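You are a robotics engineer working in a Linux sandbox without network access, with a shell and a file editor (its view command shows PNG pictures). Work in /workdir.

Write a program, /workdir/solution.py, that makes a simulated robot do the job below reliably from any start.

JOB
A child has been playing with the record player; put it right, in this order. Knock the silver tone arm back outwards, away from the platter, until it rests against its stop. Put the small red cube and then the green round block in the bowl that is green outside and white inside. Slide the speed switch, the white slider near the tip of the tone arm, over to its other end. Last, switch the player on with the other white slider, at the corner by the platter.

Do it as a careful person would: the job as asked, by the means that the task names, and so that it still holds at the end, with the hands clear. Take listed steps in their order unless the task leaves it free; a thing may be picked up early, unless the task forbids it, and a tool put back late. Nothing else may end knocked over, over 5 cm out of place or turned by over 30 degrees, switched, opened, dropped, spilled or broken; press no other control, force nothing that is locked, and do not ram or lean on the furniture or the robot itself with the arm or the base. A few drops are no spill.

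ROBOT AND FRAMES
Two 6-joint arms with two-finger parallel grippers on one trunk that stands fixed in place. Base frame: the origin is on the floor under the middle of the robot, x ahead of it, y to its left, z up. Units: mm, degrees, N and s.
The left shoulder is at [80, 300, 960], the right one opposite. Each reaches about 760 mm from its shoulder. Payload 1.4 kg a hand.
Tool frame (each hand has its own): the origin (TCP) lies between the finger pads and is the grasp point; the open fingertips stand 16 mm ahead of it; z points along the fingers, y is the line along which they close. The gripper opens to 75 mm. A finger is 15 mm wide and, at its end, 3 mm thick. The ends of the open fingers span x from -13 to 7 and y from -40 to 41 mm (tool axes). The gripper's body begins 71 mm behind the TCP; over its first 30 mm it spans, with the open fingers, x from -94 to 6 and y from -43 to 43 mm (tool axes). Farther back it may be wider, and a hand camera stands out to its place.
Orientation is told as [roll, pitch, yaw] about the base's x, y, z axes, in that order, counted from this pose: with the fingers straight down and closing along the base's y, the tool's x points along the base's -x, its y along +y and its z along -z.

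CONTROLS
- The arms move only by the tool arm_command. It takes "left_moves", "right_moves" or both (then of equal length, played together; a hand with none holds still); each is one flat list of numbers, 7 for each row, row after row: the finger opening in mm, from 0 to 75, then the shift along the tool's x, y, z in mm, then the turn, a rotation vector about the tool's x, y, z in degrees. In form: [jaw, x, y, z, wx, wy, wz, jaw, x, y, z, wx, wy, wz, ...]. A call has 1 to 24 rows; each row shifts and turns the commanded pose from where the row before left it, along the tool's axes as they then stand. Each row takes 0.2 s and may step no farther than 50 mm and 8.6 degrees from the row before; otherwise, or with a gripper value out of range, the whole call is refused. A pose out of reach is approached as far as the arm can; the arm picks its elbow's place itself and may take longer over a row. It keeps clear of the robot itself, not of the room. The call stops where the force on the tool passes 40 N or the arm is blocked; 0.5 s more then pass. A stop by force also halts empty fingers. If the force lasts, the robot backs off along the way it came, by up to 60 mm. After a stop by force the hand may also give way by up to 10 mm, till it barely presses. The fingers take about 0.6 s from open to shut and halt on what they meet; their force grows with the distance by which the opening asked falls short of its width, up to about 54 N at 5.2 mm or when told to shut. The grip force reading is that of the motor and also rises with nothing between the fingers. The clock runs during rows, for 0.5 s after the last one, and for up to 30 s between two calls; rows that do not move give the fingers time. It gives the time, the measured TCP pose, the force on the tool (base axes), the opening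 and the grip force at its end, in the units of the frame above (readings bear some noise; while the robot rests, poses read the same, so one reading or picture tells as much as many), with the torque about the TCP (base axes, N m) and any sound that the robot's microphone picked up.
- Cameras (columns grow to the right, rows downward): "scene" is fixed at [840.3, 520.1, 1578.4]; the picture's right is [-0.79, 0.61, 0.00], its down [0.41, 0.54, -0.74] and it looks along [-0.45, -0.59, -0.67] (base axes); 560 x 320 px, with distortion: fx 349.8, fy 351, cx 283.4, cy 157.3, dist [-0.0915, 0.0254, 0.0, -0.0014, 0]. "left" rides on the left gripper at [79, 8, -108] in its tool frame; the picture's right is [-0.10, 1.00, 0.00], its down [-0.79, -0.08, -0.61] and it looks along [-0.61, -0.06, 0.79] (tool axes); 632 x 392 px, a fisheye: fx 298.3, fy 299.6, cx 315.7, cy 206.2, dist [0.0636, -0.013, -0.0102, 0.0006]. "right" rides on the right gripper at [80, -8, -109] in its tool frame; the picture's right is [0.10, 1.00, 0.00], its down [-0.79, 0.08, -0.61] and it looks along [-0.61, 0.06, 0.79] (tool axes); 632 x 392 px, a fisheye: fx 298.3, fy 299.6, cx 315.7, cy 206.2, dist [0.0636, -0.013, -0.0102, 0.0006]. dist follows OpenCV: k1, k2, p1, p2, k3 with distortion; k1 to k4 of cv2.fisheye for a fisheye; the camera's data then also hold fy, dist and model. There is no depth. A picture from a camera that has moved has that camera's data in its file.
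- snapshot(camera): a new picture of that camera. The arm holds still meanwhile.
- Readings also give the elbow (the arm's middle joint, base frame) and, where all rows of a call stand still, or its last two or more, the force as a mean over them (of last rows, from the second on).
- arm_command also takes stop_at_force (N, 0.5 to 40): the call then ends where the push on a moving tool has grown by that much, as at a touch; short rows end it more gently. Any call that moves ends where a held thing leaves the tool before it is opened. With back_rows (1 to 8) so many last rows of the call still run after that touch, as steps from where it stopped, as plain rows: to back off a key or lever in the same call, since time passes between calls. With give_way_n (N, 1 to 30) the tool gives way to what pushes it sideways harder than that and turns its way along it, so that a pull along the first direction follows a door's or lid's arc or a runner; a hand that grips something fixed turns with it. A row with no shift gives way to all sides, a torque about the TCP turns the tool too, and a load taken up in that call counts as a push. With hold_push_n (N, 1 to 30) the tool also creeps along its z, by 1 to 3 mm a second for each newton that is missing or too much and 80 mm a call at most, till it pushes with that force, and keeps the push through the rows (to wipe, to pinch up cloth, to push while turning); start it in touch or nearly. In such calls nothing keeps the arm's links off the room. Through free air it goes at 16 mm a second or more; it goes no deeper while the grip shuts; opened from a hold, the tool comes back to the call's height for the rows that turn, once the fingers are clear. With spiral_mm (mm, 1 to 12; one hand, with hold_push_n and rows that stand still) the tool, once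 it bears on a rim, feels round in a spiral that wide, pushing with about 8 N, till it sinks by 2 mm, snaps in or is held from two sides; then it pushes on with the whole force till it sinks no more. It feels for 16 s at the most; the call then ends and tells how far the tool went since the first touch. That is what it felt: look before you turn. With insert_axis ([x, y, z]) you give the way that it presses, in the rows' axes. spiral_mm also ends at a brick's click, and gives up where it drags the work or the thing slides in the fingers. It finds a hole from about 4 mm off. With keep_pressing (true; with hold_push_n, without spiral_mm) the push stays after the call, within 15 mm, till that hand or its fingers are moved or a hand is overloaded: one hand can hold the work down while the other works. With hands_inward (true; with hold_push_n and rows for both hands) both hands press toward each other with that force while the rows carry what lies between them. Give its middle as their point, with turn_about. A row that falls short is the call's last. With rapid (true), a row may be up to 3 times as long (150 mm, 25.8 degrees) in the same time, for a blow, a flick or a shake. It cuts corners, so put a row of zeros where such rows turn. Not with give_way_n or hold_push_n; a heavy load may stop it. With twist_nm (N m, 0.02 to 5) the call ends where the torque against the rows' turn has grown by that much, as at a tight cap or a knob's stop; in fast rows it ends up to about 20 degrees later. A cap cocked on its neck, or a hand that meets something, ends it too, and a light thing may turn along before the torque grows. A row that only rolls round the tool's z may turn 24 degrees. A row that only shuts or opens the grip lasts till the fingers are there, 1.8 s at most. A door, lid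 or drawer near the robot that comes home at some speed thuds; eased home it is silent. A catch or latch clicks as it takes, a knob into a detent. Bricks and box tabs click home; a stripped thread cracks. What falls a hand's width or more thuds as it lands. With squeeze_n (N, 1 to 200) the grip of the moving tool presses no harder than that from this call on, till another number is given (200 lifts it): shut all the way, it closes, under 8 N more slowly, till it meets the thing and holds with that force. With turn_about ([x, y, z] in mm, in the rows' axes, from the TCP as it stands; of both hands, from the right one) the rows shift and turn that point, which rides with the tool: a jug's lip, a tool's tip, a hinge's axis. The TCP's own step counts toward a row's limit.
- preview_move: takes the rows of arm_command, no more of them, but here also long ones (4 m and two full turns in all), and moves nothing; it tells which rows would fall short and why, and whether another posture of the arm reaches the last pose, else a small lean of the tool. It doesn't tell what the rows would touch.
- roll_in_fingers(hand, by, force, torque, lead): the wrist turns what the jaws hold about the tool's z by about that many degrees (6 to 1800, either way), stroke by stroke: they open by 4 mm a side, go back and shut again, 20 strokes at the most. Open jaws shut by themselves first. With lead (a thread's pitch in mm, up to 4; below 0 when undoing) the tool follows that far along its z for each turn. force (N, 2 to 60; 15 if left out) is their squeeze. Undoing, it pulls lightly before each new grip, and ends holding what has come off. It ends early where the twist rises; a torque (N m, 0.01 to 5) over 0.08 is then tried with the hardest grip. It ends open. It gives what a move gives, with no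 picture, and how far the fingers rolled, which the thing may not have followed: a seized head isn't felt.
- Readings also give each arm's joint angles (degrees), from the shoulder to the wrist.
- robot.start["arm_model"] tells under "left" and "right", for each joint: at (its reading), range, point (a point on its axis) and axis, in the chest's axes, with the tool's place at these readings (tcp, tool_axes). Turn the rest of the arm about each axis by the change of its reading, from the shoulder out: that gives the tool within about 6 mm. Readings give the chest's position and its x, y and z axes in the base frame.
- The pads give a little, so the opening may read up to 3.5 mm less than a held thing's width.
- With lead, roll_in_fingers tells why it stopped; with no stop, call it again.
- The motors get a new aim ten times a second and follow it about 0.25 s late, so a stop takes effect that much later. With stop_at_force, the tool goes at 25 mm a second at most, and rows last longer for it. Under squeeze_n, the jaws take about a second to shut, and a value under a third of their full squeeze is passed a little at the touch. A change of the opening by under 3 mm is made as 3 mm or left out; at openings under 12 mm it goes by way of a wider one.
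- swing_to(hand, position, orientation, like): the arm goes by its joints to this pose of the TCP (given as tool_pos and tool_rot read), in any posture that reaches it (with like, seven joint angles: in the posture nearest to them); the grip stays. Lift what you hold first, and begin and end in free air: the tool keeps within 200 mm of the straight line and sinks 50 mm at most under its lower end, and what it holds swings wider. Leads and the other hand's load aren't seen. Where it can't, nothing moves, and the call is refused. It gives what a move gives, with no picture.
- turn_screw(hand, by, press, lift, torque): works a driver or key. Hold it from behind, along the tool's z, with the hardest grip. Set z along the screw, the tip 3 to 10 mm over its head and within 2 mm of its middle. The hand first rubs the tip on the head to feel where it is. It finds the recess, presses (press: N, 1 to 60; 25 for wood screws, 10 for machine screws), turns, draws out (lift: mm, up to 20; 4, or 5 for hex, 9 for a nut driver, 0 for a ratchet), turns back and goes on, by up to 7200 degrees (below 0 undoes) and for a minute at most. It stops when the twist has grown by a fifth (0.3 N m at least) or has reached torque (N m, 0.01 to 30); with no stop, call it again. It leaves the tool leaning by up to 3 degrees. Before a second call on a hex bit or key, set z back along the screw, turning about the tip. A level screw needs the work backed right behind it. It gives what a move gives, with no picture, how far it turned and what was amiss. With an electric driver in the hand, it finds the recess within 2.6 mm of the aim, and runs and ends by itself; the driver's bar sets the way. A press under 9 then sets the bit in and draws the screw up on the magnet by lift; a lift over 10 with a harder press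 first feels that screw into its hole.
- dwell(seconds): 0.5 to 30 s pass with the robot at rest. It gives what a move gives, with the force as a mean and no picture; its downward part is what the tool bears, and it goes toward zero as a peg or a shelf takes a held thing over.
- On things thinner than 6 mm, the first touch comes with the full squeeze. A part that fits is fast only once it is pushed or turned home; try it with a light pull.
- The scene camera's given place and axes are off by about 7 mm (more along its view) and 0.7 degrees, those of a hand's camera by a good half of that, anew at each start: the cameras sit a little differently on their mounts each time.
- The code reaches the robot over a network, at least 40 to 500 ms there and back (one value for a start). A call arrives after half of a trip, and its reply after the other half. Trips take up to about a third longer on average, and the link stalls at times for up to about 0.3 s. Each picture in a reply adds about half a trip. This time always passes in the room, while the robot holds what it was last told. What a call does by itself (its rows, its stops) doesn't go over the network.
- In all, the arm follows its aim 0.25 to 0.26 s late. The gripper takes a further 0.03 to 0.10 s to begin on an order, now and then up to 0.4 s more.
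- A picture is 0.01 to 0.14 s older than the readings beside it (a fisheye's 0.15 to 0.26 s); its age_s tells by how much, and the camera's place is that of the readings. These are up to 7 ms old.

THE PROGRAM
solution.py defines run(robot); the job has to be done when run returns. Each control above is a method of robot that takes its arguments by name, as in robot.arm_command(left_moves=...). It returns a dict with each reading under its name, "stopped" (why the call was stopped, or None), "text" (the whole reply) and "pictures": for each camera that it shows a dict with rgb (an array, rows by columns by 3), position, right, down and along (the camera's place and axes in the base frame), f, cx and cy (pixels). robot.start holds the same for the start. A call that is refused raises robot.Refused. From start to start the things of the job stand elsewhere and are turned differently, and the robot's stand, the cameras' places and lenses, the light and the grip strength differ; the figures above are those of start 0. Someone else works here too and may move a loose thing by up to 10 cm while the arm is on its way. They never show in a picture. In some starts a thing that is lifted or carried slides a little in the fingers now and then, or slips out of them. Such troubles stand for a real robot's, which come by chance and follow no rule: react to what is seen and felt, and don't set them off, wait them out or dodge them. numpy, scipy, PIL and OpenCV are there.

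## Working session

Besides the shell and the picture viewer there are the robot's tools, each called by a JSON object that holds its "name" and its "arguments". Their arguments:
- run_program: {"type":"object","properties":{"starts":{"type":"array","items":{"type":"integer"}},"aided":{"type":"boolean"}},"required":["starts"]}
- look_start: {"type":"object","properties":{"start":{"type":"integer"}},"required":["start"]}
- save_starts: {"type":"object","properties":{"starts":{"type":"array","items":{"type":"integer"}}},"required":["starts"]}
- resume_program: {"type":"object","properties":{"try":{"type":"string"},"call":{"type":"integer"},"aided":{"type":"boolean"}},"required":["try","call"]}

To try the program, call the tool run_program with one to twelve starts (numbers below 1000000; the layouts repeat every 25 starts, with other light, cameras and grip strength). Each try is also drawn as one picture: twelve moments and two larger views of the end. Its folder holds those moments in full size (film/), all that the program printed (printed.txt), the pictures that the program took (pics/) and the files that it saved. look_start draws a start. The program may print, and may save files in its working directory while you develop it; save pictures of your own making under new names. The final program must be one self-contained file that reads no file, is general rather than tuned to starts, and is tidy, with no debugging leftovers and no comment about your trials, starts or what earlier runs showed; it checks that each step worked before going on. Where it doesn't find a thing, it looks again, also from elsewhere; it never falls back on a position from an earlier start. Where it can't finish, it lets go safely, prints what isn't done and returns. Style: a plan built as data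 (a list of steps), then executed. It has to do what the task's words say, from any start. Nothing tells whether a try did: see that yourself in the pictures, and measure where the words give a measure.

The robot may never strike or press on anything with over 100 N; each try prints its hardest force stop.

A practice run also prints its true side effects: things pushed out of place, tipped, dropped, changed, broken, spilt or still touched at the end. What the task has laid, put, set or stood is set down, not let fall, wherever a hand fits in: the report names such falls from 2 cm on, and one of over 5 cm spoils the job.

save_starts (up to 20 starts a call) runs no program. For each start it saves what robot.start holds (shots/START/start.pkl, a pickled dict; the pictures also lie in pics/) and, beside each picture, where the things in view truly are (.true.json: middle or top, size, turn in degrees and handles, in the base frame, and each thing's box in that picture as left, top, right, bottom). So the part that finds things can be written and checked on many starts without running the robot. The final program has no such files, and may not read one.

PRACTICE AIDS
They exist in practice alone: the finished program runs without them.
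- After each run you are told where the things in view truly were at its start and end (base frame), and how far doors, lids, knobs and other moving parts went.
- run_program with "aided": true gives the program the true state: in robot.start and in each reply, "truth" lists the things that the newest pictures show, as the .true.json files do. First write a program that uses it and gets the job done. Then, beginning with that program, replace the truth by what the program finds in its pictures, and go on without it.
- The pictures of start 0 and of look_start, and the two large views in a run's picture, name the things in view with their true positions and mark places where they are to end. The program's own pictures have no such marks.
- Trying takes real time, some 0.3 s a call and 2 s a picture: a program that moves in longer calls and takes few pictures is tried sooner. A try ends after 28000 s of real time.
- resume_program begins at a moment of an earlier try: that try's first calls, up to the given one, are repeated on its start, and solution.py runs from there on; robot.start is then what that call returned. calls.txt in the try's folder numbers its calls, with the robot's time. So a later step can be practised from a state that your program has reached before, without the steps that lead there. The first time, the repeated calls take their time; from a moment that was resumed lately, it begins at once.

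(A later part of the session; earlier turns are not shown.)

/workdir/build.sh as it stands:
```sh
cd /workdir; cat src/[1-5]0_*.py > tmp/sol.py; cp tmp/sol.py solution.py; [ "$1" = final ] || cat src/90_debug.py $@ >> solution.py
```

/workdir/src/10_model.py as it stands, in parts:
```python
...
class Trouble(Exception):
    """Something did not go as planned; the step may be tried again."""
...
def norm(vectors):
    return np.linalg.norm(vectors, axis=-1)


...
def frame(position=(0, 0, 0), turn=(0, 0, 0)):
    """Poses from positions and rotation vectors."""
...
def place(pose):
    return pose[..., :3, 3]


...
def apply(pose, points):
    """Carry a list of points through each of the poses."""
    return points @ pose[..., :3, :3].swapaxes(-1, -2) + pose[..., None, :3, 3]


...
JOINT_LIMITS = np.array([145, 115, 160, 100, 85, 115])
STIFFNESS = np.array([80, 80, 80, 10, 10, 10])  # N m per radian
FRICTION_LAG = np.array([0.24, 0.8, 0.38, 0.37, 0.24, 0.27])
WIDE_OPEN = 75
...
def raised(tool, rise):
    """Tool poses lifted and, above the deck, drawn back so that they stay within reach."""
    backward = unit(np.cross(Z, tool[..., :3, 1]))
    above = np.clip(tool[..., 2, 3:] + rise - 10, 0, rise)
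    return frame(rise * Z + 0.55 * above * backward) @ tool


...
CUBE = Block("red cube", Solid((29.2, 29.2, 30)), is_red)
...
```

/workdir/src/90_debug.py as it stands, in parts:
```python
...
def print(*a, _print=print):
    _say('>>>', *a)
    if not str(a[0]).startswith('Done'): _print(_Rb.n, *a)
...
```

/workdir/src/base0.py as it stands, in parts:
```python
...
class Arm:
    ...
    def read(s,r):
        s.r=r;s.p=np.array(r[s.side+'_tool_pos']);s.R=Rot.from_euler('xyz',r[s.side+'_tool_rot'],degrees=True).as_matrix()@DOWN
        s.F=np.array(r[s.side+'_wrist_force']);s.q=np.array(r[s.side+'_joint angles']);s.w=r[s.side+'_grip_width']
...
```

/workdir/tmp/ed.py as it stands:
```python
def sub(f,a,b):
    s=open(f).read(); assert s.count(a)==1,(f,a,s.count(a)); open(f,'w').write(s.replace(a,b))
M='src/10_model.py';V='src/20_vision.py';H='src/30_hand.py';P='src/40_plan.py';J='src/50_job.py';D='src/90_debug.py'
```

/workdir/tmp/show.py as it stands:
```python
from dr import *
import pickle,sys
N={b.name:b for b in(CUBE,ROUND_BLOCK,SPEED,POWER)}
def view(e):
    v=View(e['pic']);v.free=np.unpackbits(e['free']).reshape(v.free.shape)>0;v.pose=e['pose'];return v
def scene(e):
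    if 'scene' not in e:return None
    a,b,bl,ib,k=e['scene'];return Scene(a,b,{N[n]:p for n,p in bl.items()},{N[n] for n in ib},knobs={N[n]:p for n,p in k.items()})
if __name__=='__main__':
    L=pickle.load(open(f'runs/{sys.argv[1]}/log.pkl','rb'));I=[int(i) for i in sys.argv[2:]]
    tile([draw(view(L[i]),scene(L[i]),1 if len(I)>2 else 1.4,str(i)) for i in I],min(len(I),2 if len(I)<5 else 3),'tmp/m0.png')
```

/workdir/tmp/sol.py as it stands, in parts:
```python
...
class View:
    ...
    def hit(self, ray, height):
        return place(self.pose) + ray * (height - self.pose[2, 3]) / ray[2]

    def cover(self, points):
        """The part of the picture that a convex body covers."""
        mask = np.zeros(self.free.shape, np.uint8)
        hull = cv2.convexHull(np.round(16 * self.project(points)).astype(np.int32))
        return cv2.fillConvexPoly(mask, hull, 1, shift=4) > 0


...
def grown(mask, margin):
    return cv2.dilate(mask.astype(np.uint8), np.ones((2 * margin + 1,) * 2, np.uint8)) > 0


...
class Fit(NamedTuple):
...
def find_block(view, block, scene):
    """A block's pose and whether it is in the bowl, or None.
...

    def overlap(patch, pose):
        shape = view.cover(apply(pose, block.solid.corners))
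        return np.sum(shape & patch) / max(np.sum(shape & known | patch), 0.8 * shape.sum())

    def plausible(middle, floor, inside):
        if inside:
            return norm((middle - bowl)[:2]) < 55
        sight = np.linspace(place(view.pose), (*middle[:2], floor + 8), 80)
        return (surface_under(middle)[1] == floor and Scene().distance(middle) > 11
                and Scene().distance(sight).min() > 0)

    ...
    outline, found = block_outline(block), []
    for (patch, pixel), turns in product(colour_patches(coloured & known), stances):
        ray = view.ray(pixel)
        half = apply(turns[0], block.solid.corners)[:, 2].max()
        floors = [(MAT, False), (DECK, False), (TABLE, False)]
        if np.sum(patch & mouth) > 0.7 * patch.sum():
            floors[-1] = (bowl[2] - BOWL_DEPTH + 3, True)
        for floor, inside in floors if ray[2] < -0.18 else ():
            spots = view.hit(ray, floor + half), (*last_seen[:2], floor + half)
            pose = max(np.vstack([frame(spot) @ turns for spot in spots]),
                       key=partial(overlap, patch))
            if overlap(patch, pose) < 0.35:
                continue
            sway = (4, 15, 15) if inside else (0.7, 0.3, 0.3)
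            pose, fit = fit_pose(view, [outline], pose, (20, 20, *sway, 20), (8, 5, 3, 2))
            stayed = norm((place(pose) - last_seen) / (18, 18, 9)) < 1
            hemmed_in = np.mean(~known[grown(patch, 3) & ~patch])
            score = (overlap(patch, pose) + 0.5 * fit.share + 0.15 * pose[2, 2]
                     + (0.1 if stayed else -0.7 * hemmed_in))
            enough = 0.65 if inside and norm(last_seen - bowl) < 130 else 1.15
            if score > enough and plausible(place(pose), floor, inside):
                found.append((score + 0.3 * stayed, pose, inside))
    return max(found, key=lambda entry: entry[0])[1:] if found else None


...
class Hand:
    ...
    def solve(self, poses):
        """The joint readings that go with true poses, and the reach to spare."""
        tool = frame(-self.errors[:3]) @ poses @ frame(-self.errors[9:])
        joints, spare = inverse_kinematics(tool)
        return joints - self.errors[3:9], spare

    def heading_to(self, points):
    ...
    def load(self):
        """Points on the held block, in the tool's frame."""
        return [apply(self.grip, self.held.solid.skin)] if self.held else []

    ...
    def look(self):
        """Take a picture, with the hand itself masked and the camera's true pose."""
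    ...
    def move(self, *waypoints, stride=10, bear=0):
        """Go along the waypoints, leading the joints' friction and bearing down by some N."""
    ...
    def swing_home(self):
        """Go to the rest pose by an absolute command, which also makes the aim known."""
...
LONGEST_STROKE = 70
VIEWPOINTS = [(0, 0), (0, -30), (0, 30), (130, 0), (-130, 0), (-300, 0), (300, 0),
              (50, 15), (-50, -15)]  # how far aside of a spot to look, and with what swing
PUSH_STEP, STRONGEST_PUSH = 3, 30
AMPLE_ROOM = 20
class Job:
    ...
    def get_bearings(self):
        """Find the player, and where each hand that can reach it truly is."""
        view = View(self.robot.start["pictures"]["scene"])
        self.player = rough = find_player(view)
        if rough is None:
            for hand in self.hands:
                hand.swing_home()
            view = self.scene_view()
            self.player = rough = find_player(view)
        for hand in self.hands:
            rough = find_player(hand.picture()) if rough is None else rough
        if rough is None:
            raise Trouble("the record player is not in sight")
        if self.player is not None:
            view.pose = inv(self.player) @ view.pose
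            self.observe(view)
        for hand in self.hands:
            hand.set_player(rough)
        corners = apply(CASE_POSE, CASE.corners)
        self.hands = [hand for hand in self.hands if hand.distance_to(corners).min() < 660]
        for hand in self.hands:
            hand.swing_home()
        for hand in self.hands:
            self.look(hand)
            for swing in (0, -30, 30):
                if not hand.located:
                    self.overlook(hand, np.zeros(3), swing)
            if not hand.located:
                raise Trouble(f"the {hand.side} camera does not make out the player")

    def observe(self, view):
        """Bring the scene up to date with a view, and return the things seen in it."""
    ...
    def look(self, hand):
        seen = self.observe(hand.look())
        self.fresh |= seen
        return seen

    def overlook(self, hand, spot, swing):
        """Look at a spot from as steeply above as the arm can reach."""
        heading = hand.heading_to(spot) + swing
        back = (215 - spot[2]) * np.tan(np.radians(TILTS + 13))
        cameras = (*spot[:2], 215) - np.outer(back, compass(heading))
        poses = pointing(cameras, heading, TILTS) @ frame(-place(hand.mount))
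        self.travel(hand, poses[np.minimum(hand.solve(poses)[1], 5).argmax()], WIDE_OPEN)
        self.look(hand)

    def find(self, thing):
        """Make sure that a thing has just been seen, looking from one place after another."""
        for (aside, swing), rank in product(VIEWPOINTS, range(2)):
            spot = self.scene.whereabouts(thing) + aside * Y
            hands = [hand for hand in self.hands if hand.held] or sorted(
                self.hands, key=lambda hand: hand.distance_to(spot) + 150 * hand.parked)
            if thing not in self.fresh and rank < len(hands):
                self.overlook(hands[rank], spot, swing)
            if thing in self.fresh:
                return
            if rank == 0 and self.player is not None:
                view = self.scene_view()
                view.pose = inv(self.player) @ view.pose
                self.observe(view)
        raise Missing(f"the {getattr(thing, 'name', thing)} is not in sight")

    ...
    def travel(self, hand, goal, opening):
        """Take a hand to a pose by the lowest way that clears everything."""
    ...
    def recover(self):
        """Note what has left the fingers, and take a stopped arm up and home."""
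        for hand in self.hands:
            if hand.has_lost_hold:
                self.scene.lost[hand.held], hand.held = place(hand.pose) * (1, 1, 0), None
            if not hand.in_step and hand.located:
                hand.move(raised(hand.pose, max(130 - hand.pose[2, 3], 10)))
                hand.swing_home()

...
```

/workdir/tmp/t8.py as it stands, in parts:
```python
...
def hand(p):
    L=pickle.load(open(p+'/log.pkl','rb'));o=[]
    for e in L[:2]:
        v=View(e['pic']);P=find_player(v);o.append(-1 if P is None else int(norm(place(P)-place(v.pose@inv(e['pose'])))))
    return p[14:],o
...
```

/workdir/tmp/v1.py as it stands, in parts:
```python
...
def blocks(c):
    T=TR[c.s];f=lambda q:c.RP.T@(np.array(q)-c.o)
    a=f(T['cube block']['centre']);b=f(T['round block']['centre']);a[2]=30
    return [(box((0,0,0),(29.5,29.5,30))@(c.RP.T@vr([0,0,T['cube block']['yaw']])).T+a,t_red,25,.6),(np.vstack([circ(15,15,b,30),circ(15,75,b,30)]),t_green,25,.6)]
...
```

```bash
cd /workdir && cat > tmp/e.py <<'E'
from ed import *
sub(M,'''STIFFNESS = ''','''INWARD_SWING = 65  # turned farther than this toward the other side, an arm meets the trunk
STIFFNESS = ''')
sub(H,'''        return joints - self.errors[3:9], spare
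''','''        joints = joints - self.errors[3:9]
        inward = -np.sign(self.base[1, 3]) * joints[..., 0]
        return joints, np.minimum(spare, 3 * (INWARD_SWING - inward))
''')
sub(J,'''        """Look at a spot from as steeply above as the arm can reach."""''','''        """Look at a spot from as steeply above as the arm can reach, if it can at all."""''')
sub(J,'''        self.travel(hand, poses[np.minimum(hand.solve(poses)[1], 5).argmax()], WIDE_OPEN)
        self.look(hand)
''','''        within_reach = poses[hand.solve(poses)[1] > 5]
        if len(within_reach):
            self.travel(hand, within_reach[0], WIDE_OPEN)
            self.look(hand)
''')
sub(J,'''                hand.move(raised(hand.pose, max(130 - hand.pose[2, 3], 10)))
''','''                if hand.pose[2, 3] < 100:
                    hand.move(raised(hand.pose, 130 - hand.pose[2, 3]))
''')
sub(J,'''            if not hand.located:
                raise Trouble(f"the {hand.side} camera does not make out the player")
''','''            if not hand.located:
                hand.swing_home()
        if not any(hand.located for hand in self.hands):
            raise Trouble("the hand cameras do not make out the player")
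        self.hands = [hand for hand in self.hands if hand.located]
''')
sub(V,'''    def overlap(patch, pose):
        shape = view.cover(apply(pose, block.solid.corners))
        return np.sum(shape & patch) / max(np.sum(shape & known | patch), 0.8 * shape.sum())
''','''    def overlap(patch, least_shown, pose):
        shape = view.cover(apply(pose, block.solid.corners))
        return np.sum(shape & patch) / max(np.sum(shape & known | patch), least_shown * shape.sum())
''')
sub(V,'''            spots = view.hit(ray, floor + half), (*last_seen[:2], floor + half)
            pose = max(np.vstack([frame(spot) @ turns for spot in spots]),
                       key=partial(overlap, patch))
            if overlap(patch, pose) < 0.35:
''','''            due_inside = inside and norm(last_seen - bowl) < 130  # where the wall may hide much of it
            likeness = partial(overlap, patch, 0.35 if due_inside else 0.8)
            spots = view.hit(ray, floor + half), (*last_seen[:2], floor + half)
            pose = max(np.vstack([frame(spot) @ turns for spot in spots]), key=likeness)
            if likeness(pose) < 0.35:
''')
sub(V,'''            score = (overlap(patch, pose) + 0.5 * fit.share + 0.15 * pose[2, 2]
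                     + (0.1 if stayed else -0.7 * hemmed_in))
            enough = 0.65 if inside and norm(last_seen - bowl) < 130 else 1.15
            if score > enough and plausible(place(pose), floor, inside):
''','''            score = (likeness(pose) + 0.5 * fit.share + 0.15 * pose[2, 2]
                     + (0.1 if stayed else -0.7 * hemmed_in))
            if score > (0.65 if due_inside else 1.15) and plausible(place(pose), floor, inside):
''')
sub(V,"  # where the wall may hide much of it","  # the wall may hide much of it")
E
python3 tmp/e.py && sh build.sh && cat > tmp/t13.py <<'E'
import sys;sys.path.insert(0,'tmp')
from show import *
L=pickle.load(open('runs/029_start3140/log.pkl','rb'))
for i in (18,19,20,22):
    e=L[i];sc=scene(e);r=find_block(view(e),CUBE,sc)
    print(i,sc.bowl.round(0),place(sc.blocks[CUBE]).round(0),r and (place(r[0]).round(0),r[1],r[0][2,2].round(2)))
print([(t.get('name'),t.get('middle')) for t in L[18]['truth'] if 'cube' in str(t) or 'bowl' in str(t)])
E
python3 tmp/t13.py; python3 tmp/t7.py 1 '02[012]_*' wb
```

```text
18 [-134. -346.   -1.] [-151. -329.  -11.] None
19 [-136. -345.    0.] [-151. -329.  -11.] None
20 [-135. -345.   -0.] [-151. -329.  -11.] (array([-148., -338.,  -43.]), True, np.float64(1.0))
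22 [-133. -348.   -2.] [-151. -329.  -11.] None
[('cube block', None), ('cereal bowl', None)]
wb arm 79/-0/!0 bowl 113/-0/!0 gre 148/-0/!2 gre+ 4/-0/!1 knob 180/-0/!0 pose 257/-0/!0 red 141/-0/!2 red+ 13/-0/!1 
     gre 020:104#26 26 red 021:109#20 16 red+ 021:103#31 21
```

```bash
cd /workdir && cat > tmp/e.py <<'E'
from ed import *
sub(V,'''            hemmed_in = np.mean(~known[grown(patch, 3) & ~patch])
''','''            hemmed_in = 0 if due_inside else np.mean(~known[grown(patch, 3) & ~patch])
''')
E
python3 tmp/e.py && sh build.sh && python3 tmp/t13.py; python3 tmp/t7.py 1 '02[012]_*' wb;python3 tmp/t7.py 1 '01[2-9]_*' wb
```

```text
18 [-134. -346.   -1.] [-151. -329.  -11.] (array([-143., -353.,  -44.]), True, np.float64(1.0))
19 [-136. -345.    0.] [-151. -329.  -11.] None
20 [-135. -345.   -0.] [-151. -329.  -11.] (array([-148., -338.,  -43.]), True, np.float64(1.0))
22 [-133. -348.   -2.] [-151. -329.  -11.] None
[('cube block', None), ('cereal bowl', None)]
wb arm 79/-0/!0 bowl 113/-0/!0 gre 148/-0/!2 gre+ 6/-0/!3 knob 180/-0/!0 pose 257/-0/!0 red 141/-0/!2 red+ 15/-0/!3 
     gre 020:104#26 26 gre+ 021:103#31 16 gre+ 022:103#28 15 red 021:109#20 16 red+ 021:103#31 21 red+ 021:103#32 20 red+ 022:103#26 26
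wb arm 144/-0/!0 bowl 217/-8/!0 gre 330/-1/!3 gre+ 12/-0/!9 knob 450/-1/!1 knob+ 1/-0/!0 pose 509/-0/!1 red 340/-0/!8 red+ 16/-0/!5 
     gre+ 012:19#22 14 gre+ 018:109#150 19 gre+ 018:109#152 19 gre+ 018:112#30 24 gre+ 018:309#24 26 gre+ 018:309#26 26 red 012:16#13 17 red 012:17#50 25
```

```bash
cd /workdir && cat > tmp/e.py <<'E'
from ed import *
sub(V,'''            due_inside = inside and norm(last_seen - bowl) < 130  # the wall may hide much of it
            likeness = partial(overlap, patch, 0.35 if due_inside else 0.8)
''','''            due_inside = inside and norm(last_seen - bowl) < 130
            glimpse_will_do = due_inside and block not in scene.in_bowl
            likeness = partial(overlap, patch, 0.35 if glimpse_will_do else 0.8)
''')
sub(V,"hemmed_in = 0 if due_inside","hemmed_in = 0 if glimpse_will_do")
sub(J,'''VIEWPOINTS = [(0, 0), (0, -30), (0, 30), (130, 0), (-130, 0), (-300, 0), (300, 0),
              (50, 15), (-50, -15)]  # how far aside of a spot to look, and with what swing
''','''# Ways to look for a thing: how far aside of its place, with what swing and from what height.
VIEWPOINTS = [(0, 0, 215), (0, -30, 215), (0, 0, 310), (0, 30, 215), (130, 0, 215),
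              (-130, 0, 215), (-300, 0, 260), (300, 0, 260), (50, 15, 180), (-50, -15, 310)]
''')
sub(J,'''    def overlook(self, hand, spot, swing):''','''    def overlook(self, hand, spot, swing, height=215):''')
sub(J,'''        back = (215 - spot[2])''','''        back = (height - spot[2])''')
sub(J,'''(*spot[:2], 215)''','''(*spot[:2], height)''')
sub(J,'''for (aside, swing), rank in''','''for (aside, swing, height), rank in''')
sub(J,'''self.overlook(hands[rank], spot, swing)''','''self.overlook(hands[rank], spot, swing, height)''')
E
python3 tmp/e.py && sh build.sh && python3 tmp/t13.py; python3 tmp/t7.py 1 '02[012]_*' wb
```

```text
18 [-134. -346.   -1.] [-151. -329.  -11.] (array([-143., -353.,  -44.]), True, np.float64(1.0))
19 [-136. -345.    0.] [-151. -329.  -11.] None
20 [-135. -345.   -0.] [-151. -329.  -11.] (array([-148., -338.,  -43.]), True, np.float64(1.0))
22 [-133. -348.   -2.] [-151. -329.  -11.] None
[('cube block', None), ('cereal bowl', None)]
wb arm 79/-0/!0 bowl 113/-0/!0 gre 148/-1/!0 knob 180/-0/!0 pose 257/-0/!0 red 141/-0/!0 
    
```

{"name": "run_program", "arguments": {"starts": [3140,64013]}}

```text
start 3140: the program ran to its end; ended at 347 s after 129 calls; force stops 0; side effects: none; picture: runs/030_start3140/film.png
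truly, at the start (base frame, mm): record player tone arm middle [821.0, -67.0, 888.0], turned to 22.0 degrees (shut 0.0, open 47.0); cube block middle [765.0, 64.0, 890.0], turned -147.0 degrees; cereal bowl middle [796.0, -311.0, 824.0], turned 122.0 degrees; round block middle [624.0, 91.0, 905.0], turned 130.0 degrees; record player speed switch middle [664.0, -158.0, 864.0], slid to 16.0 (shut 0.0, open 16.0); record player power switch middle [486.0, 67.0, 864.0], slid to 0.0 (shut 0.0, open 16.0); paper shredder switch middle [407.0, 240.0, 517.0], slid to 0.0 (shut 0.0, open 16.0); record player platter middle [683.0, 43.0, 868.0], turned to -0.0 degrees (shut 0.0, open 360.0); record player middle [708.0, 12.0, 835.0], turned -52.0 degrees
truly, at the end (base frame, mm): record player tone arm middle [834.0, -92.0, 888.0], turned to 0.0 degrees (shut 0.0, open 47.0); cube block middle [809.0, -317.0, 813.0], turned 76.0 degrees; cereal bowl middle [794.0, -312.0, 824.0], turned 118.0 degrees; round block middle [776.0, -309.0, 828.0], turned 110.0 degrees; record player speed switch middle [654.0, -145.0, 864.0], slid to 0.0 (shut 0.0, open 16.0); record player power switch middle [496.0, 54.0, 864.0], slid to 16.0 (shut 0.0, open 16.0); record player platter middle [683.0, 43.0, 868.0], turned to 3134.7 degrees (shut 0.0, open 360.0)
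truly, parts that move: record player tone arm turns from 0 (shut) to 47 (open) degrees: 22 at the start, -0 to 22 on the way, 0 at the end; record player speed switch slides from 0 (shut) to 16 (open) mm: 16 at the start, -0 to 16 on the way, 0 at the end; record player power switch slides from 0 (shut) to 16 (open) mm: 0 at the start, 0 to 16 on the way, 16 at the end; paper shredder switch slides from 0 (shut) to 16 (open) mm: 0 at the start, 0 to 0 on the way, 0 at the end; record player platter turns from 0 (shut) to 360 (open) degrees: -0 at the start, -19.8 to 3134.7 on the way, 3134.7 at the end; record player cue lever slides from 0 (shut) to 16 (open) mm: 0 at the start, 0 to 0 on the way, 0 at the end; cassette recorder record button slides from 0 (shut) to 3 (open) mm: -0 at the start, -0 to -0 on the way, -0 at the end; cassette recorder rewind button slides from 0 (shut) to 3 (open) mm: -0 at the start, -0 to -0 on the way, -0 at the end
129 pics 31 cpu 61

start 64013: the program ran to its end; ended at 275 s after 116 calls; force stops 0; side effects: none; picture: runs/030_start64013/film.png
truly, at the start (base frame, mm): record player tone arm middle [707.0, -90.0, 895.0], turned to 22.0 degrees (shut 0.0, open 47.0); cube block middle [656.0, -14.0, 897.0], turned 156.0 degrees; cereal bowl middle [543.0, -287.0, 831.0], turned 16.0 degrees; round block middle [644.0, 134.0, 912.0], turned -22.0 degrees; record player speed switch middle [526.0, -73.0, 871.0], slid to 16.0 (shut 0.0, open 16.0); record player power switch middle [512.0, 213.0, 871.0], slid to 0.0 (shut 0.0, open 16.0); cassette recorder record button middle [579.0, -445.0, 855.0], slid to -0.0 (shut 0.0, open 3.0); cassette recorder rewind button middle [580.0, -475.0, 855.0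], slid to -0.0 (shut 0.0, open 3.0); cassette recorder play button middle [581.0, -505.0, 855.0], slid to -0.0 (shut 0.0, open 3.0); cassette recorder stop button middle [583.0, -535.0, 855.0], slid to -0.0 (shut 0.0, open 3.0); cassette recorder eject button middle [584.0, -565.0, 855.0], slid to -0.0 (shut 0.0, open 3.0); record player platter middle [659.0, 80.0, 875.0], turned to -0.0 degrees (shut 0.0, open 360.0); cassette recorder middle [686.0, -500.0, 825.0], turned -87.0 degrees; sideboard tape top drawer middle [655.0, -398.0, 658.0], slid to 0.0 (shut 0.0, open 350.0); cassette recorder lid middle [701.0, -499.0, 856.0], turned to 0.4 degrees (shut 0.0, open 95.0); record player middle [661.0, 40.0, 842.0], turned -87.0 degrees
truly, at the end (base frame, mm): record player tone arm middle [703.0, -119.0, 895.0], turned to 0.0 degrees (shut 0.0, open 47.0); cube block middle [560.0, -288.0, 820.0], turned 91.0 degrees; cereal bowl middle [543.0, -287.0, 831.0], turned 16.0 degrees; round block middle [524.0, -288.0, 835.0], turned -88.0 degrees; record player speed switch middle [525.0, -57.0, 871.0], slid to 0.0 (shut 0.0, open 16.0); record player power switch middle [513.0, 197.0, 871.0], slid to 16.0 (shut 0.0, open 16.0); cassette recorder record button middle [579.0, -445.0, 855.0], slid to -0.0 (shut 0.0, open 3.0); cassette recorder rewind button middle [580.0, -475.0, 855.0], slid to -0.0 (shut 0.0, open 3.0); cassette recorder play button middle [581.0, -505.0, 855.0], slid to -0.0 (shut 0.0, open 3.0); cassette recorder stop button middle [583.0, -535.0, 855.0], slid to -0.0 (shut 0.0, open 3.0); record player platter middle [659.0, 80.0, 875.0], turned to 2637.1 degrees (shut 0.0, open 360.0); cassette recorder eject button middle [584.0, -565.0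, 855.0], slid to -0.0 (shut 0.0, open 3.0); cassette recorder lid middle [701.0, -499.0, 856.0], turned to 0.4 degrees (shut 0.0, open 95.0); cassette recorder middle [686.0, -500.0, 825.0], turned -87.0 degrees; record player middle [661.0, 40.0, 842.0], turned -87.0 degrees; vinyl record middle [786.0, -285.0, 798.0], turned -57.0 degrees
truly, parts that move: record player tone arm turns from 0 (shut) to 47 (open) degrees: 22 at the start, -0 to 22 on the way, 0 at the end; record player speed switch slides from 0 (shut) to 16 (open) mm: 16 at the start, -0 to 16 on the way, 0 at the end; record player power switch slides from 0 (shut) to 16 (open) mm: 0 at the start, 0 to 16 on the way, 16 at the end; cassette recorder record button slides from 0 (shut) to 3 (open) mm: -0 at the start, -0 to -0 on the way, -0 at the end; cassette recorder rewind button slides from 0 (shut) to 3 (open) mm: -0 at the start, -0 to -0 on the way, -0 at the end; cassette recorder play button slides from 0 (shut) to 3 (open) mm: -0 at the start, -0 to -0 on the way, -0 at the end; cassette recorder stop button slides from 0 (shut) to 3 (open) mm: -0 at the start, -0 to -0 on the way, -0 at the end; cassette recorder eject button slides from 0 (shut) to 3 (open) mm: -0 at the start, -0 to -0 on the way, -0 at the end
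116 pics 28 cpu 31
```

```bash
cd /workdir && python3 tmp/sm.py runs/030_*; grep -E "plan |jaws|>>>" runs/030_start3140/log.txt | cut -c1-130
```

```text
030_start3140 rep 0 w 29.2 28.4 push [1, 4, 3] | 95 bowl[-135 -335    0]>[-128 -347   -2]
030_start64013 rep 1 w 29.3 28.7 28.7 push [1, 3, 3] | 62grip[-1.2,-2.8,0.7]
4|5 plan plan_tone_arm_push cost 7.7 turn 0 r[-67.7,-96.1,32.7]h-20 t60 1.3s
6|13 plan plan_tone_arm_push cost 9.7 turn 0 r[-67.7,-96.1,32.7]h-20 t60 1.8s
8|17 plan plan_tone_arm_push cost 8.0 turn 0 r[-67.7,-96.1,32.7]h-20 t60 1.2s
16|41 >>> Done: knock the tone arm back to its stop.
16|41 plan plan_grasp cost 23.9 turn -180 r[-79.5,35.8,36.0]h-7 t60 1.4s
16|41 plan plan_platter_stroke cost 4.9 turn 0 l[-90.3,51.3,32.4]h-65 t35 0.5s
16|41 plan plan_platter_stroke cost 4.9 turn 0 l[-90.3,51.3,32.4]h-65 t35 0.5s
19|52 plan plan_platter_stroke cost 4.9 turn 0 l[-90.3,51.3,32.4]h-65 t35 0.5s
21|55 plan plan_platter_stroke cost 3.5 turn 0 l[-90.3,51.3,32.4]h-65 t35 0.4s
28|72 plan plan_grasp cost 22.4 turn -50 r[-62.6,-63.2,35.9]h-16 t60 1.3s
28|72 plan plan_platter_stroke cost 3.3 turn 0 l[-90.7,68.2,32.6]h-65 t32 0.5s
28|72 plan plan_platter_stroke cost 3.3 turn 0 l[-90.7,68.2,32.6]h-65 t32 0.5s
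30|77 plan plan_platter_stroke cost 3.4 turn 0 l[-90.7,68.2,32.6]h-65 t32 0.5s
39|97 plan plan_grasp cost 18.6 turn 0 r[-59.9,-62.9,35.8]h-14 t60 1.3s
42|108 plan plan_grasp cost 19.6 turn 0 r[-59.5,-62.5,35.4]h-18 t60 1.2s
44|111 plan plan_grasp cost 18.2 turn 0 r[-58.6,-62.2,36.3]h-19 t60 1.3s
46|118   jaws 0 [-58.8,-62.5,35.9]h-19 t60 F[-4.8,-1.7,1.0] w29.2
47|121 plan plan_bowl_drop cost 71.6 turn 0 r[-161.5,-321.8,-6.7]h-39 t64~ 2.9s
52|138 plan plan_bowl_drop cost 65.9 turn 0 r[-163.9,-322.4,-8.5]h-39 t60~ 3.6s
54|146 plan plan_bowl_drop cost 65.8 turn 0 r[-160.9,-322.9,-10.2]h-39 t60~ 3.3s
59|162   jaws 47 [-159.8,-326.6,-1.3]h-39 t61 F[0.2,0.9,0.7] w47.2
62|170 >>> Done: put the red cube in the bowl.
62|170 plan plan_grasp cost 23.0 turn 120 r[-31.7,68.4,60.9]h-4 t60 1.7s
62|170 plan plan_platter_stroke cost 4.9 turn 0 l[1.0,113.9,32.4]h-55 t35 0.5s
62|170 plan plan_platter_stroke cost 4.9 turn 0 l[1.0,113.9,32.4]h-55 t35 0.5s
65|180 plan plan_platter_stroke cost 5.0 turn 0 l[1.0,113.9,32.4]h-55 t35 0.5s
67|182 plan plan_platter_stroke cost 3.5 turn 0 l[1.0,113.9,32.4]h-55 t35 0.4s
74|200 plan plan_grasp cost 22.1 turn 70 r[-41.5,65.5,61.0]h-5 t60 1.6s
74|200 plan plan_platter_stroke cost 3.5 turn 0 l[16.2,112.2,32.4]h-53 t35 0.5s
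74|200 plan plan_platter_stroke cost 3.5 turn 0 l[16.2,112.2,32.4]h-53 t35 0.5s
76|206 plan plan_platter_stroke cost 3.4 turn 0 l[1.0,113.9,32.4]h-54 t35 0.5s
83|224 plan plan_grasp cost 17.9 turn 0 r[-42.3,63.1,60.3]h-5 t60 1.6s
87|238 plan plan_grasp cost 17.9 turn 0 r[-46.9,64.6,61.0]h-5 t60 1.6s
89|241 plan plan_grasp cost 16.4 turn 0 r[-43.3,65.0,60.9]h-5 t60 1.7s
91|249   jaws 0 [-42.9,63.6,60.2]h-5 t60 F[-7.5,-4.4,-0.7] w28.4
92|251 plan plan_bowl_drop cost 23.8 turn 0 r[-165.3,-311.8,-3.0]h-38 t60 1.3s
95|263 plan plan_bowl_drop cost 33.3 turn 0 r[-159.6,-322.9,-7.4]h-39 t64 2.2s
100|277   jaws 46 [-155.6,-322.6,1.1]h-39 t65 F[-4.6,-0.8,0.4] w46.4
103|284 >>> Done: put the green round block in the bowl.
103|284 plan plan_slide cost 4.7 turn 0 r[-148.8,-143.6,15.4]h-4 t44 0.0s
105|288 plan plan_slide cost 3.2 turn 0 r[-148.8,-144.2,15.4]h-4 t44 0.0s
115|313 >>> Done: slide the speed switch to its other end.
117|318 plan plan_slide cost 3.0 turn 0 r[-145.2,138.2,16.6]h0 t32 0.1s
119|321 plan plan_slide cost 1.5 turn 0 r[-145.2,138.0,16.6]h0 t32 0.1s
128|342 >>> Done: switch the player on.
129|347 >>> pics 31 cpu 61
```

View /workdir/runs/030_start3140/film.png

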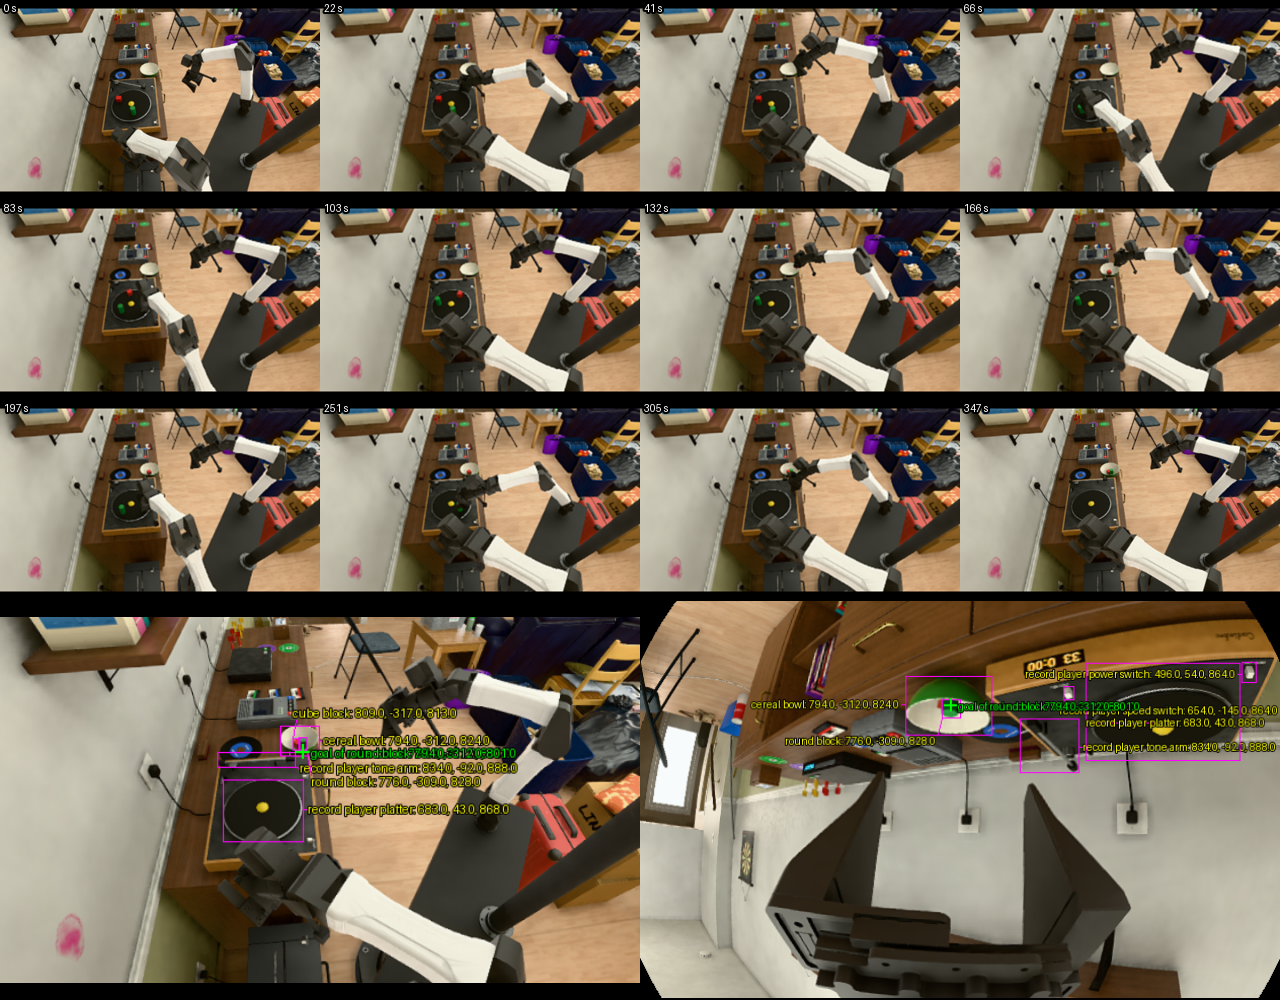

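```bash
cd /workdir && cat src/95_slip.py src/96_lying.py; sh build.sh final && cp solution.py keep/v3.py && sh build.sh src/95_slip.py
```

```text
_J = []; _done = set(); _rng = []
_wrap(Job, '__init__', lambda j, r, b, rb: (_J.append(j), _rng.append(np.random.default_rng(int(rb.start['pictures']['scene']['rgb'].astype(int).sum())))))
def _fault(r, k, kw):
    if k != 'arm_command': return
    (key, m), = kw.items(); h = [h for h in _J[0].hands if h.side == key[:-6]][0]; m = np.reshape(m, (-1, 7))
    if not h.held or h.held in _done or len(m) < 12 or _rng[0].random() > 0.5: return
    n = _rng[0].integers(4, len(m)); _done.add(h.held)
    r.arm_command(**{key: m[:n].ravel().tolist()})
    rep = r.arm_command(**{key: [40., 0, 0, 0, 0, 0, 0] * 4 + [0.] * 7 * 4})
    rep['stopped'] = 'injected slip'; return rep

_done = set()
def _tip(j, h, b, block, hands):
    if block is ROUND_BLOCK and not _done:
        _done.add(1); T = h.pose; f = unit(np.cross(T[:3, 1], Z)); s = np.sign(T[:3, 1] @ place(T))
        h.move(frame(place(T) - 28 * Z, 42 * s * f) @ frame(-place(T)) @ T); h.held = None; j.scene.lost[block] = place(T) * (1, 1, 0)
        h.set_jaws(70); h.move(h.pose @ frame(-50 * Z)); raise Trouble('injected')
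_wrap(Job, 'pick_up', _tip)
```

{"name": "run_program", "arguments": {"starts": [26,105], "aided": true}}

```text
start 26: the program ran to its end; ended at 339 s after 126 calls; force stops 0; side effects: none; picture: runs/031_start26/film.png
truly, at the start (base frame, mm): record player tone arm middle [723.0, -109.0, 896.0], turned to 22.0 degrees (shut 0.0, open 47.0); cube block middle [697.0, 14.0, 898.0], turned 110.0 degrees; cereal bowl middle [560.0, -327.0, 832.0], turned 92.0 degrees; round block middle [633.0, 118.0, 913.0], turned -157.0 degrees; record player speed switch middle [546.0, -67.0, 872.0], slid to 16.0 (shut 0.0, open 16.0); record player power switch middle [572.0, 218.0, 872.0], slid to 0.0 (shut 0.0, open 16.0); cassette recorder record button middle [547.0, -443.0, 856.0], slid to -0.0 (shut 0.0, open 3.0); cassette recorder rewind button middle [544.0, -472.0, 856.0], slid to -0.0 (shut 0.0, open 3.0); cassette recorder play button middle [541.0, -502.0, 856.0], slid to -0.0 (shut 0.0, open 3.0); cassette recorder stop button middle [538.0, -532.0, 856.0], slid to -0.0 (shut 0.0, open 3.0); cassette recorder eject button middle [536.0, -562.0, 856.0], slid to -0.0 (shut 0.0, open 3.0); cassette recorder middle [646.0, -512.0, 825.0], turned -95.0 degrees; cassette recorder lid middle [660.0, -513.0, 856.0], turned to 0.4 degrees (shut 0.0, open 95.0); sideboard tape top drawer middle [628.0, -407.0, 659.0], slid to 0.0 (shut 0.0, open 350.0); record player platter middle [699.0, 66.0, 875.0], turned to -0.0 degrees (shut 0.0, open 360.0); vinyl record middle [774.0, -313.0, 799.0], turned -65.0 degrees
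truly, at the end (base frame, mm): record player tone arm middle [715.0, -137.0, 896.0], turned to 0.0 degrees (shut 0.0, open 47.0); cube block middle [574.0, -331.0, 821.0], turned 0.0 degrees; cereal bowl middle [560.0, -327.0, 832.0], turned 92.0 degrees; round block middle [541.0, -326.0, 836.0], turned 87.0 degrees; record player speed switch middle [547.0, -51.0, 872.0], slid to 0.0 (shut 0.0, open 16.0); record player power switch middle [571.0, 202.0, 872.0], slid to 16.0 (shut 0.0, open 16.0); cassette recorder record button middle [547.0, -443.0, 856.0], slid to -0.0 (shut 0.0, open 3.0); cassette recorder rewind button middle [544.0, -472.0, 856.0], slid to -0.0 (shut 0.0, open 3.0); cassette recorder play button middle [541.0, -502.0, 856.0], slid to -0.0 (shut 0.0, open 3.0); cassette recorder stop button middle [538.0, -532.0, 856.0], slid to -0.0 (shut 0.0, open 3.0); cassette recorder eject button middle [536.0, -562.0, 856.0], slid to -0.0 (shut 0.0, open 3.0); cassette recorder lid middle [660.0, -513.0, 856.0], turned to 0.4 degrees (shut 0.0, open 95.0); cassette recorder middle [646.0, -512.0, 825.0], turned -95.0 degrees; record player platter middle [699.0, 66.0, 875.0], turned to 2926.8 degrees (shut 0.0, open 360.0); vinyl record middle [774.0, -313.0, 799.0], turned -65.0 degrees; record player middle [695.0, 26.0, 843.0], turned -95.0 degrees
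truly, parts that move: record player tone arm turns from 0 (shut) to 47 (open) degrees: 22 at the start, -0 to 22 on the way, 0 at the end; record player speed switch slides from 0 (shut) to 16 (open) mm: 16 at the start, -0 to 16 on the way, 0 at the end; record player power switch slides from 0 (shut) to 16 (open) mm: 0 at the start, 0 to 16 on the way, 16 at the end; cassette recorder record button slides from 0 (shut) to 3 (open) mm: -0 at the start, -0 to -0 on the way, -0 at the end; cassette recorder rewind button slides from 0 (shut) to 3 (open) mm: -0 at the start, -0 to -0 on the way, -0 at the end; cassette recorder play button slides from 0 (shut) to 3 (open) mm: -0 at the start, -0 to -0 on the way, -0 at the end; cassette recorder stop button slides from 0 (shut) to 3 (open) mm: -0 at the start, -0 to -0 on the way, -0 at the end; cassette recorder eject button slides from 0 (shut) to 3 (open) mm: -0 at the start, -0 to -0 on the way, -0 at the end
33 Trouble: the left arm stopped: injected slip.
76 Trouble: the left arm stopped: injected slip.
124 pics 28 cpu 35

start 105: the program ran to its end; ended at 262 s after 106 calls; force stops 0; side effects: none; picture: runs/031_start105/film.png
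truly, at the start (base frame, mm): record player tone arm middle [635.0, 440.0, 892.0], turned to 22.0 degrees (shut 0.0, open 47.0); cube block middle [523.0, 568.0, 894.0], turned 107.0 degrees; cereal bowl middle [643.0, 199.0, 828.0], turned -159.0 degrees; round block middle [431.0, 609.0, 909.0], turned -130.0 degrees; record player speed switch middle [482.0, 342.0, 868.0], slid to 16.0 (shut 0.0, open 16.0); record player power switch middle [296.0, 560.0, 868.0], slid to 0.0 (shut 0.0, open 16.0); record player platter middle [493.0, 544.0, 872.0], turned to -0.0 degrees (shut 0.0, open 360.0); record player middle [519.0, 514.0, 839.0], turned -49.0 degrees; paper shredder switch middle [209.0, 729.0, 521.0], slid to 0.0 (shut 0.0, open 16.0)
truly, at the end (base frame, mm): record player tone arm middle [650.0, 415.0, 892.0], turned to 0.0 degrees (shut 0.0, open 47.0); cube block middle [659.0, 195.0, 817.0], turned -148.0 degrees; cereal bowl middle [643.0, 199.0, 828.0], turned -159.0 degrees; round block middle [625.0, 203.0, 834.0], turned 31.0 degrees; record player speed switch middle [471.0, 355.0, 868.0], slid to 0.0 (shut 0.0, open 16.0); record player power switch middle [306.0, 547.0, 868.0], slid to 16.0 (shut 0.0, open 16.0); record player platter middle [493.0, 544.0, 872.0], turned to 2338.8 degrees (shut 0.0, open 360.0); record player middle [519.0, 514.0, 839.0], turned -49.0 degrees
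truly, parts that move: record player tone arm turns from 0 (shut) to 47 (open) degrees: 22 at the start, -0 to 22 on the way, 0 at the end; record player speed switch slides from 0 (shut) to 16 (open) mm: 16 at the start, -0 to 16 on the way, 0 at the end; record player power switch slides from 0 (shut) to 16 (open) mm: 0 at the start, 0 to 16 on the way, 16 at the end; record player platter turns from 0 (shut) to 360 (open) degrees: -0 at the start, -0 to 2338.8 on the way, 2338.8 at the end; paper shredder switch slides from 0 (shut) to 16 (open) mm: 0 at the start, 0 to 0 on the way, 0 at the end; record player cue lever slides from 0 (shut) to 16 (open) mm: 0 at the start, 0 to 0 on the way, 0 at the end; cassette recorder record button slides from 0 (shut) to 3 (open) mm: -0 at the start, -0 to -0 on the way, -0 at the end; cassette recorder rewind button slides from 0 (shut) to 3 (open) mm: -0 at the start, -0 to -0 on the way, -0 at the end
21 Trouble: the left arm stopped: injected slip.
55 Trouble: the left arm stopped: injected slip.
104 pics 26 cpu 27
```

```bash
cd /workdir && sh build.sh final && cmp solution.py keep/v3.py; awk 'length>100' solution.py; grep -nE "truth|pickle|open\(|_say|debug|start [0-9]" solution.py; python3 -m pyflakes solution.py 2>&1 | head; wc -l solution.py; python3 - <<'E'
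import ast,re
s=open('/workdir/solution.py').read();t=ast.parse(s)
names=set()
for n in ast.walk(t):
    if isinstance(n,(ast.FunctionDef,ast.ClassDef)):names.add(n.name)
    if isinstance(n,ast.Name) and isinstance(n.ctx,ast.Store):names.add(n.id)
    if isinstance(n,ast.alias):names.add(n.asname or n.name)
print([n for n in names if len(re.findall(r'\b'+n+r'\b',s))<2])
E
```

```text
743:# What lies between an arm's readings and the truth: the place of its base in the
python3.13: No module named pyflakes
1554 solution.py
[]
```

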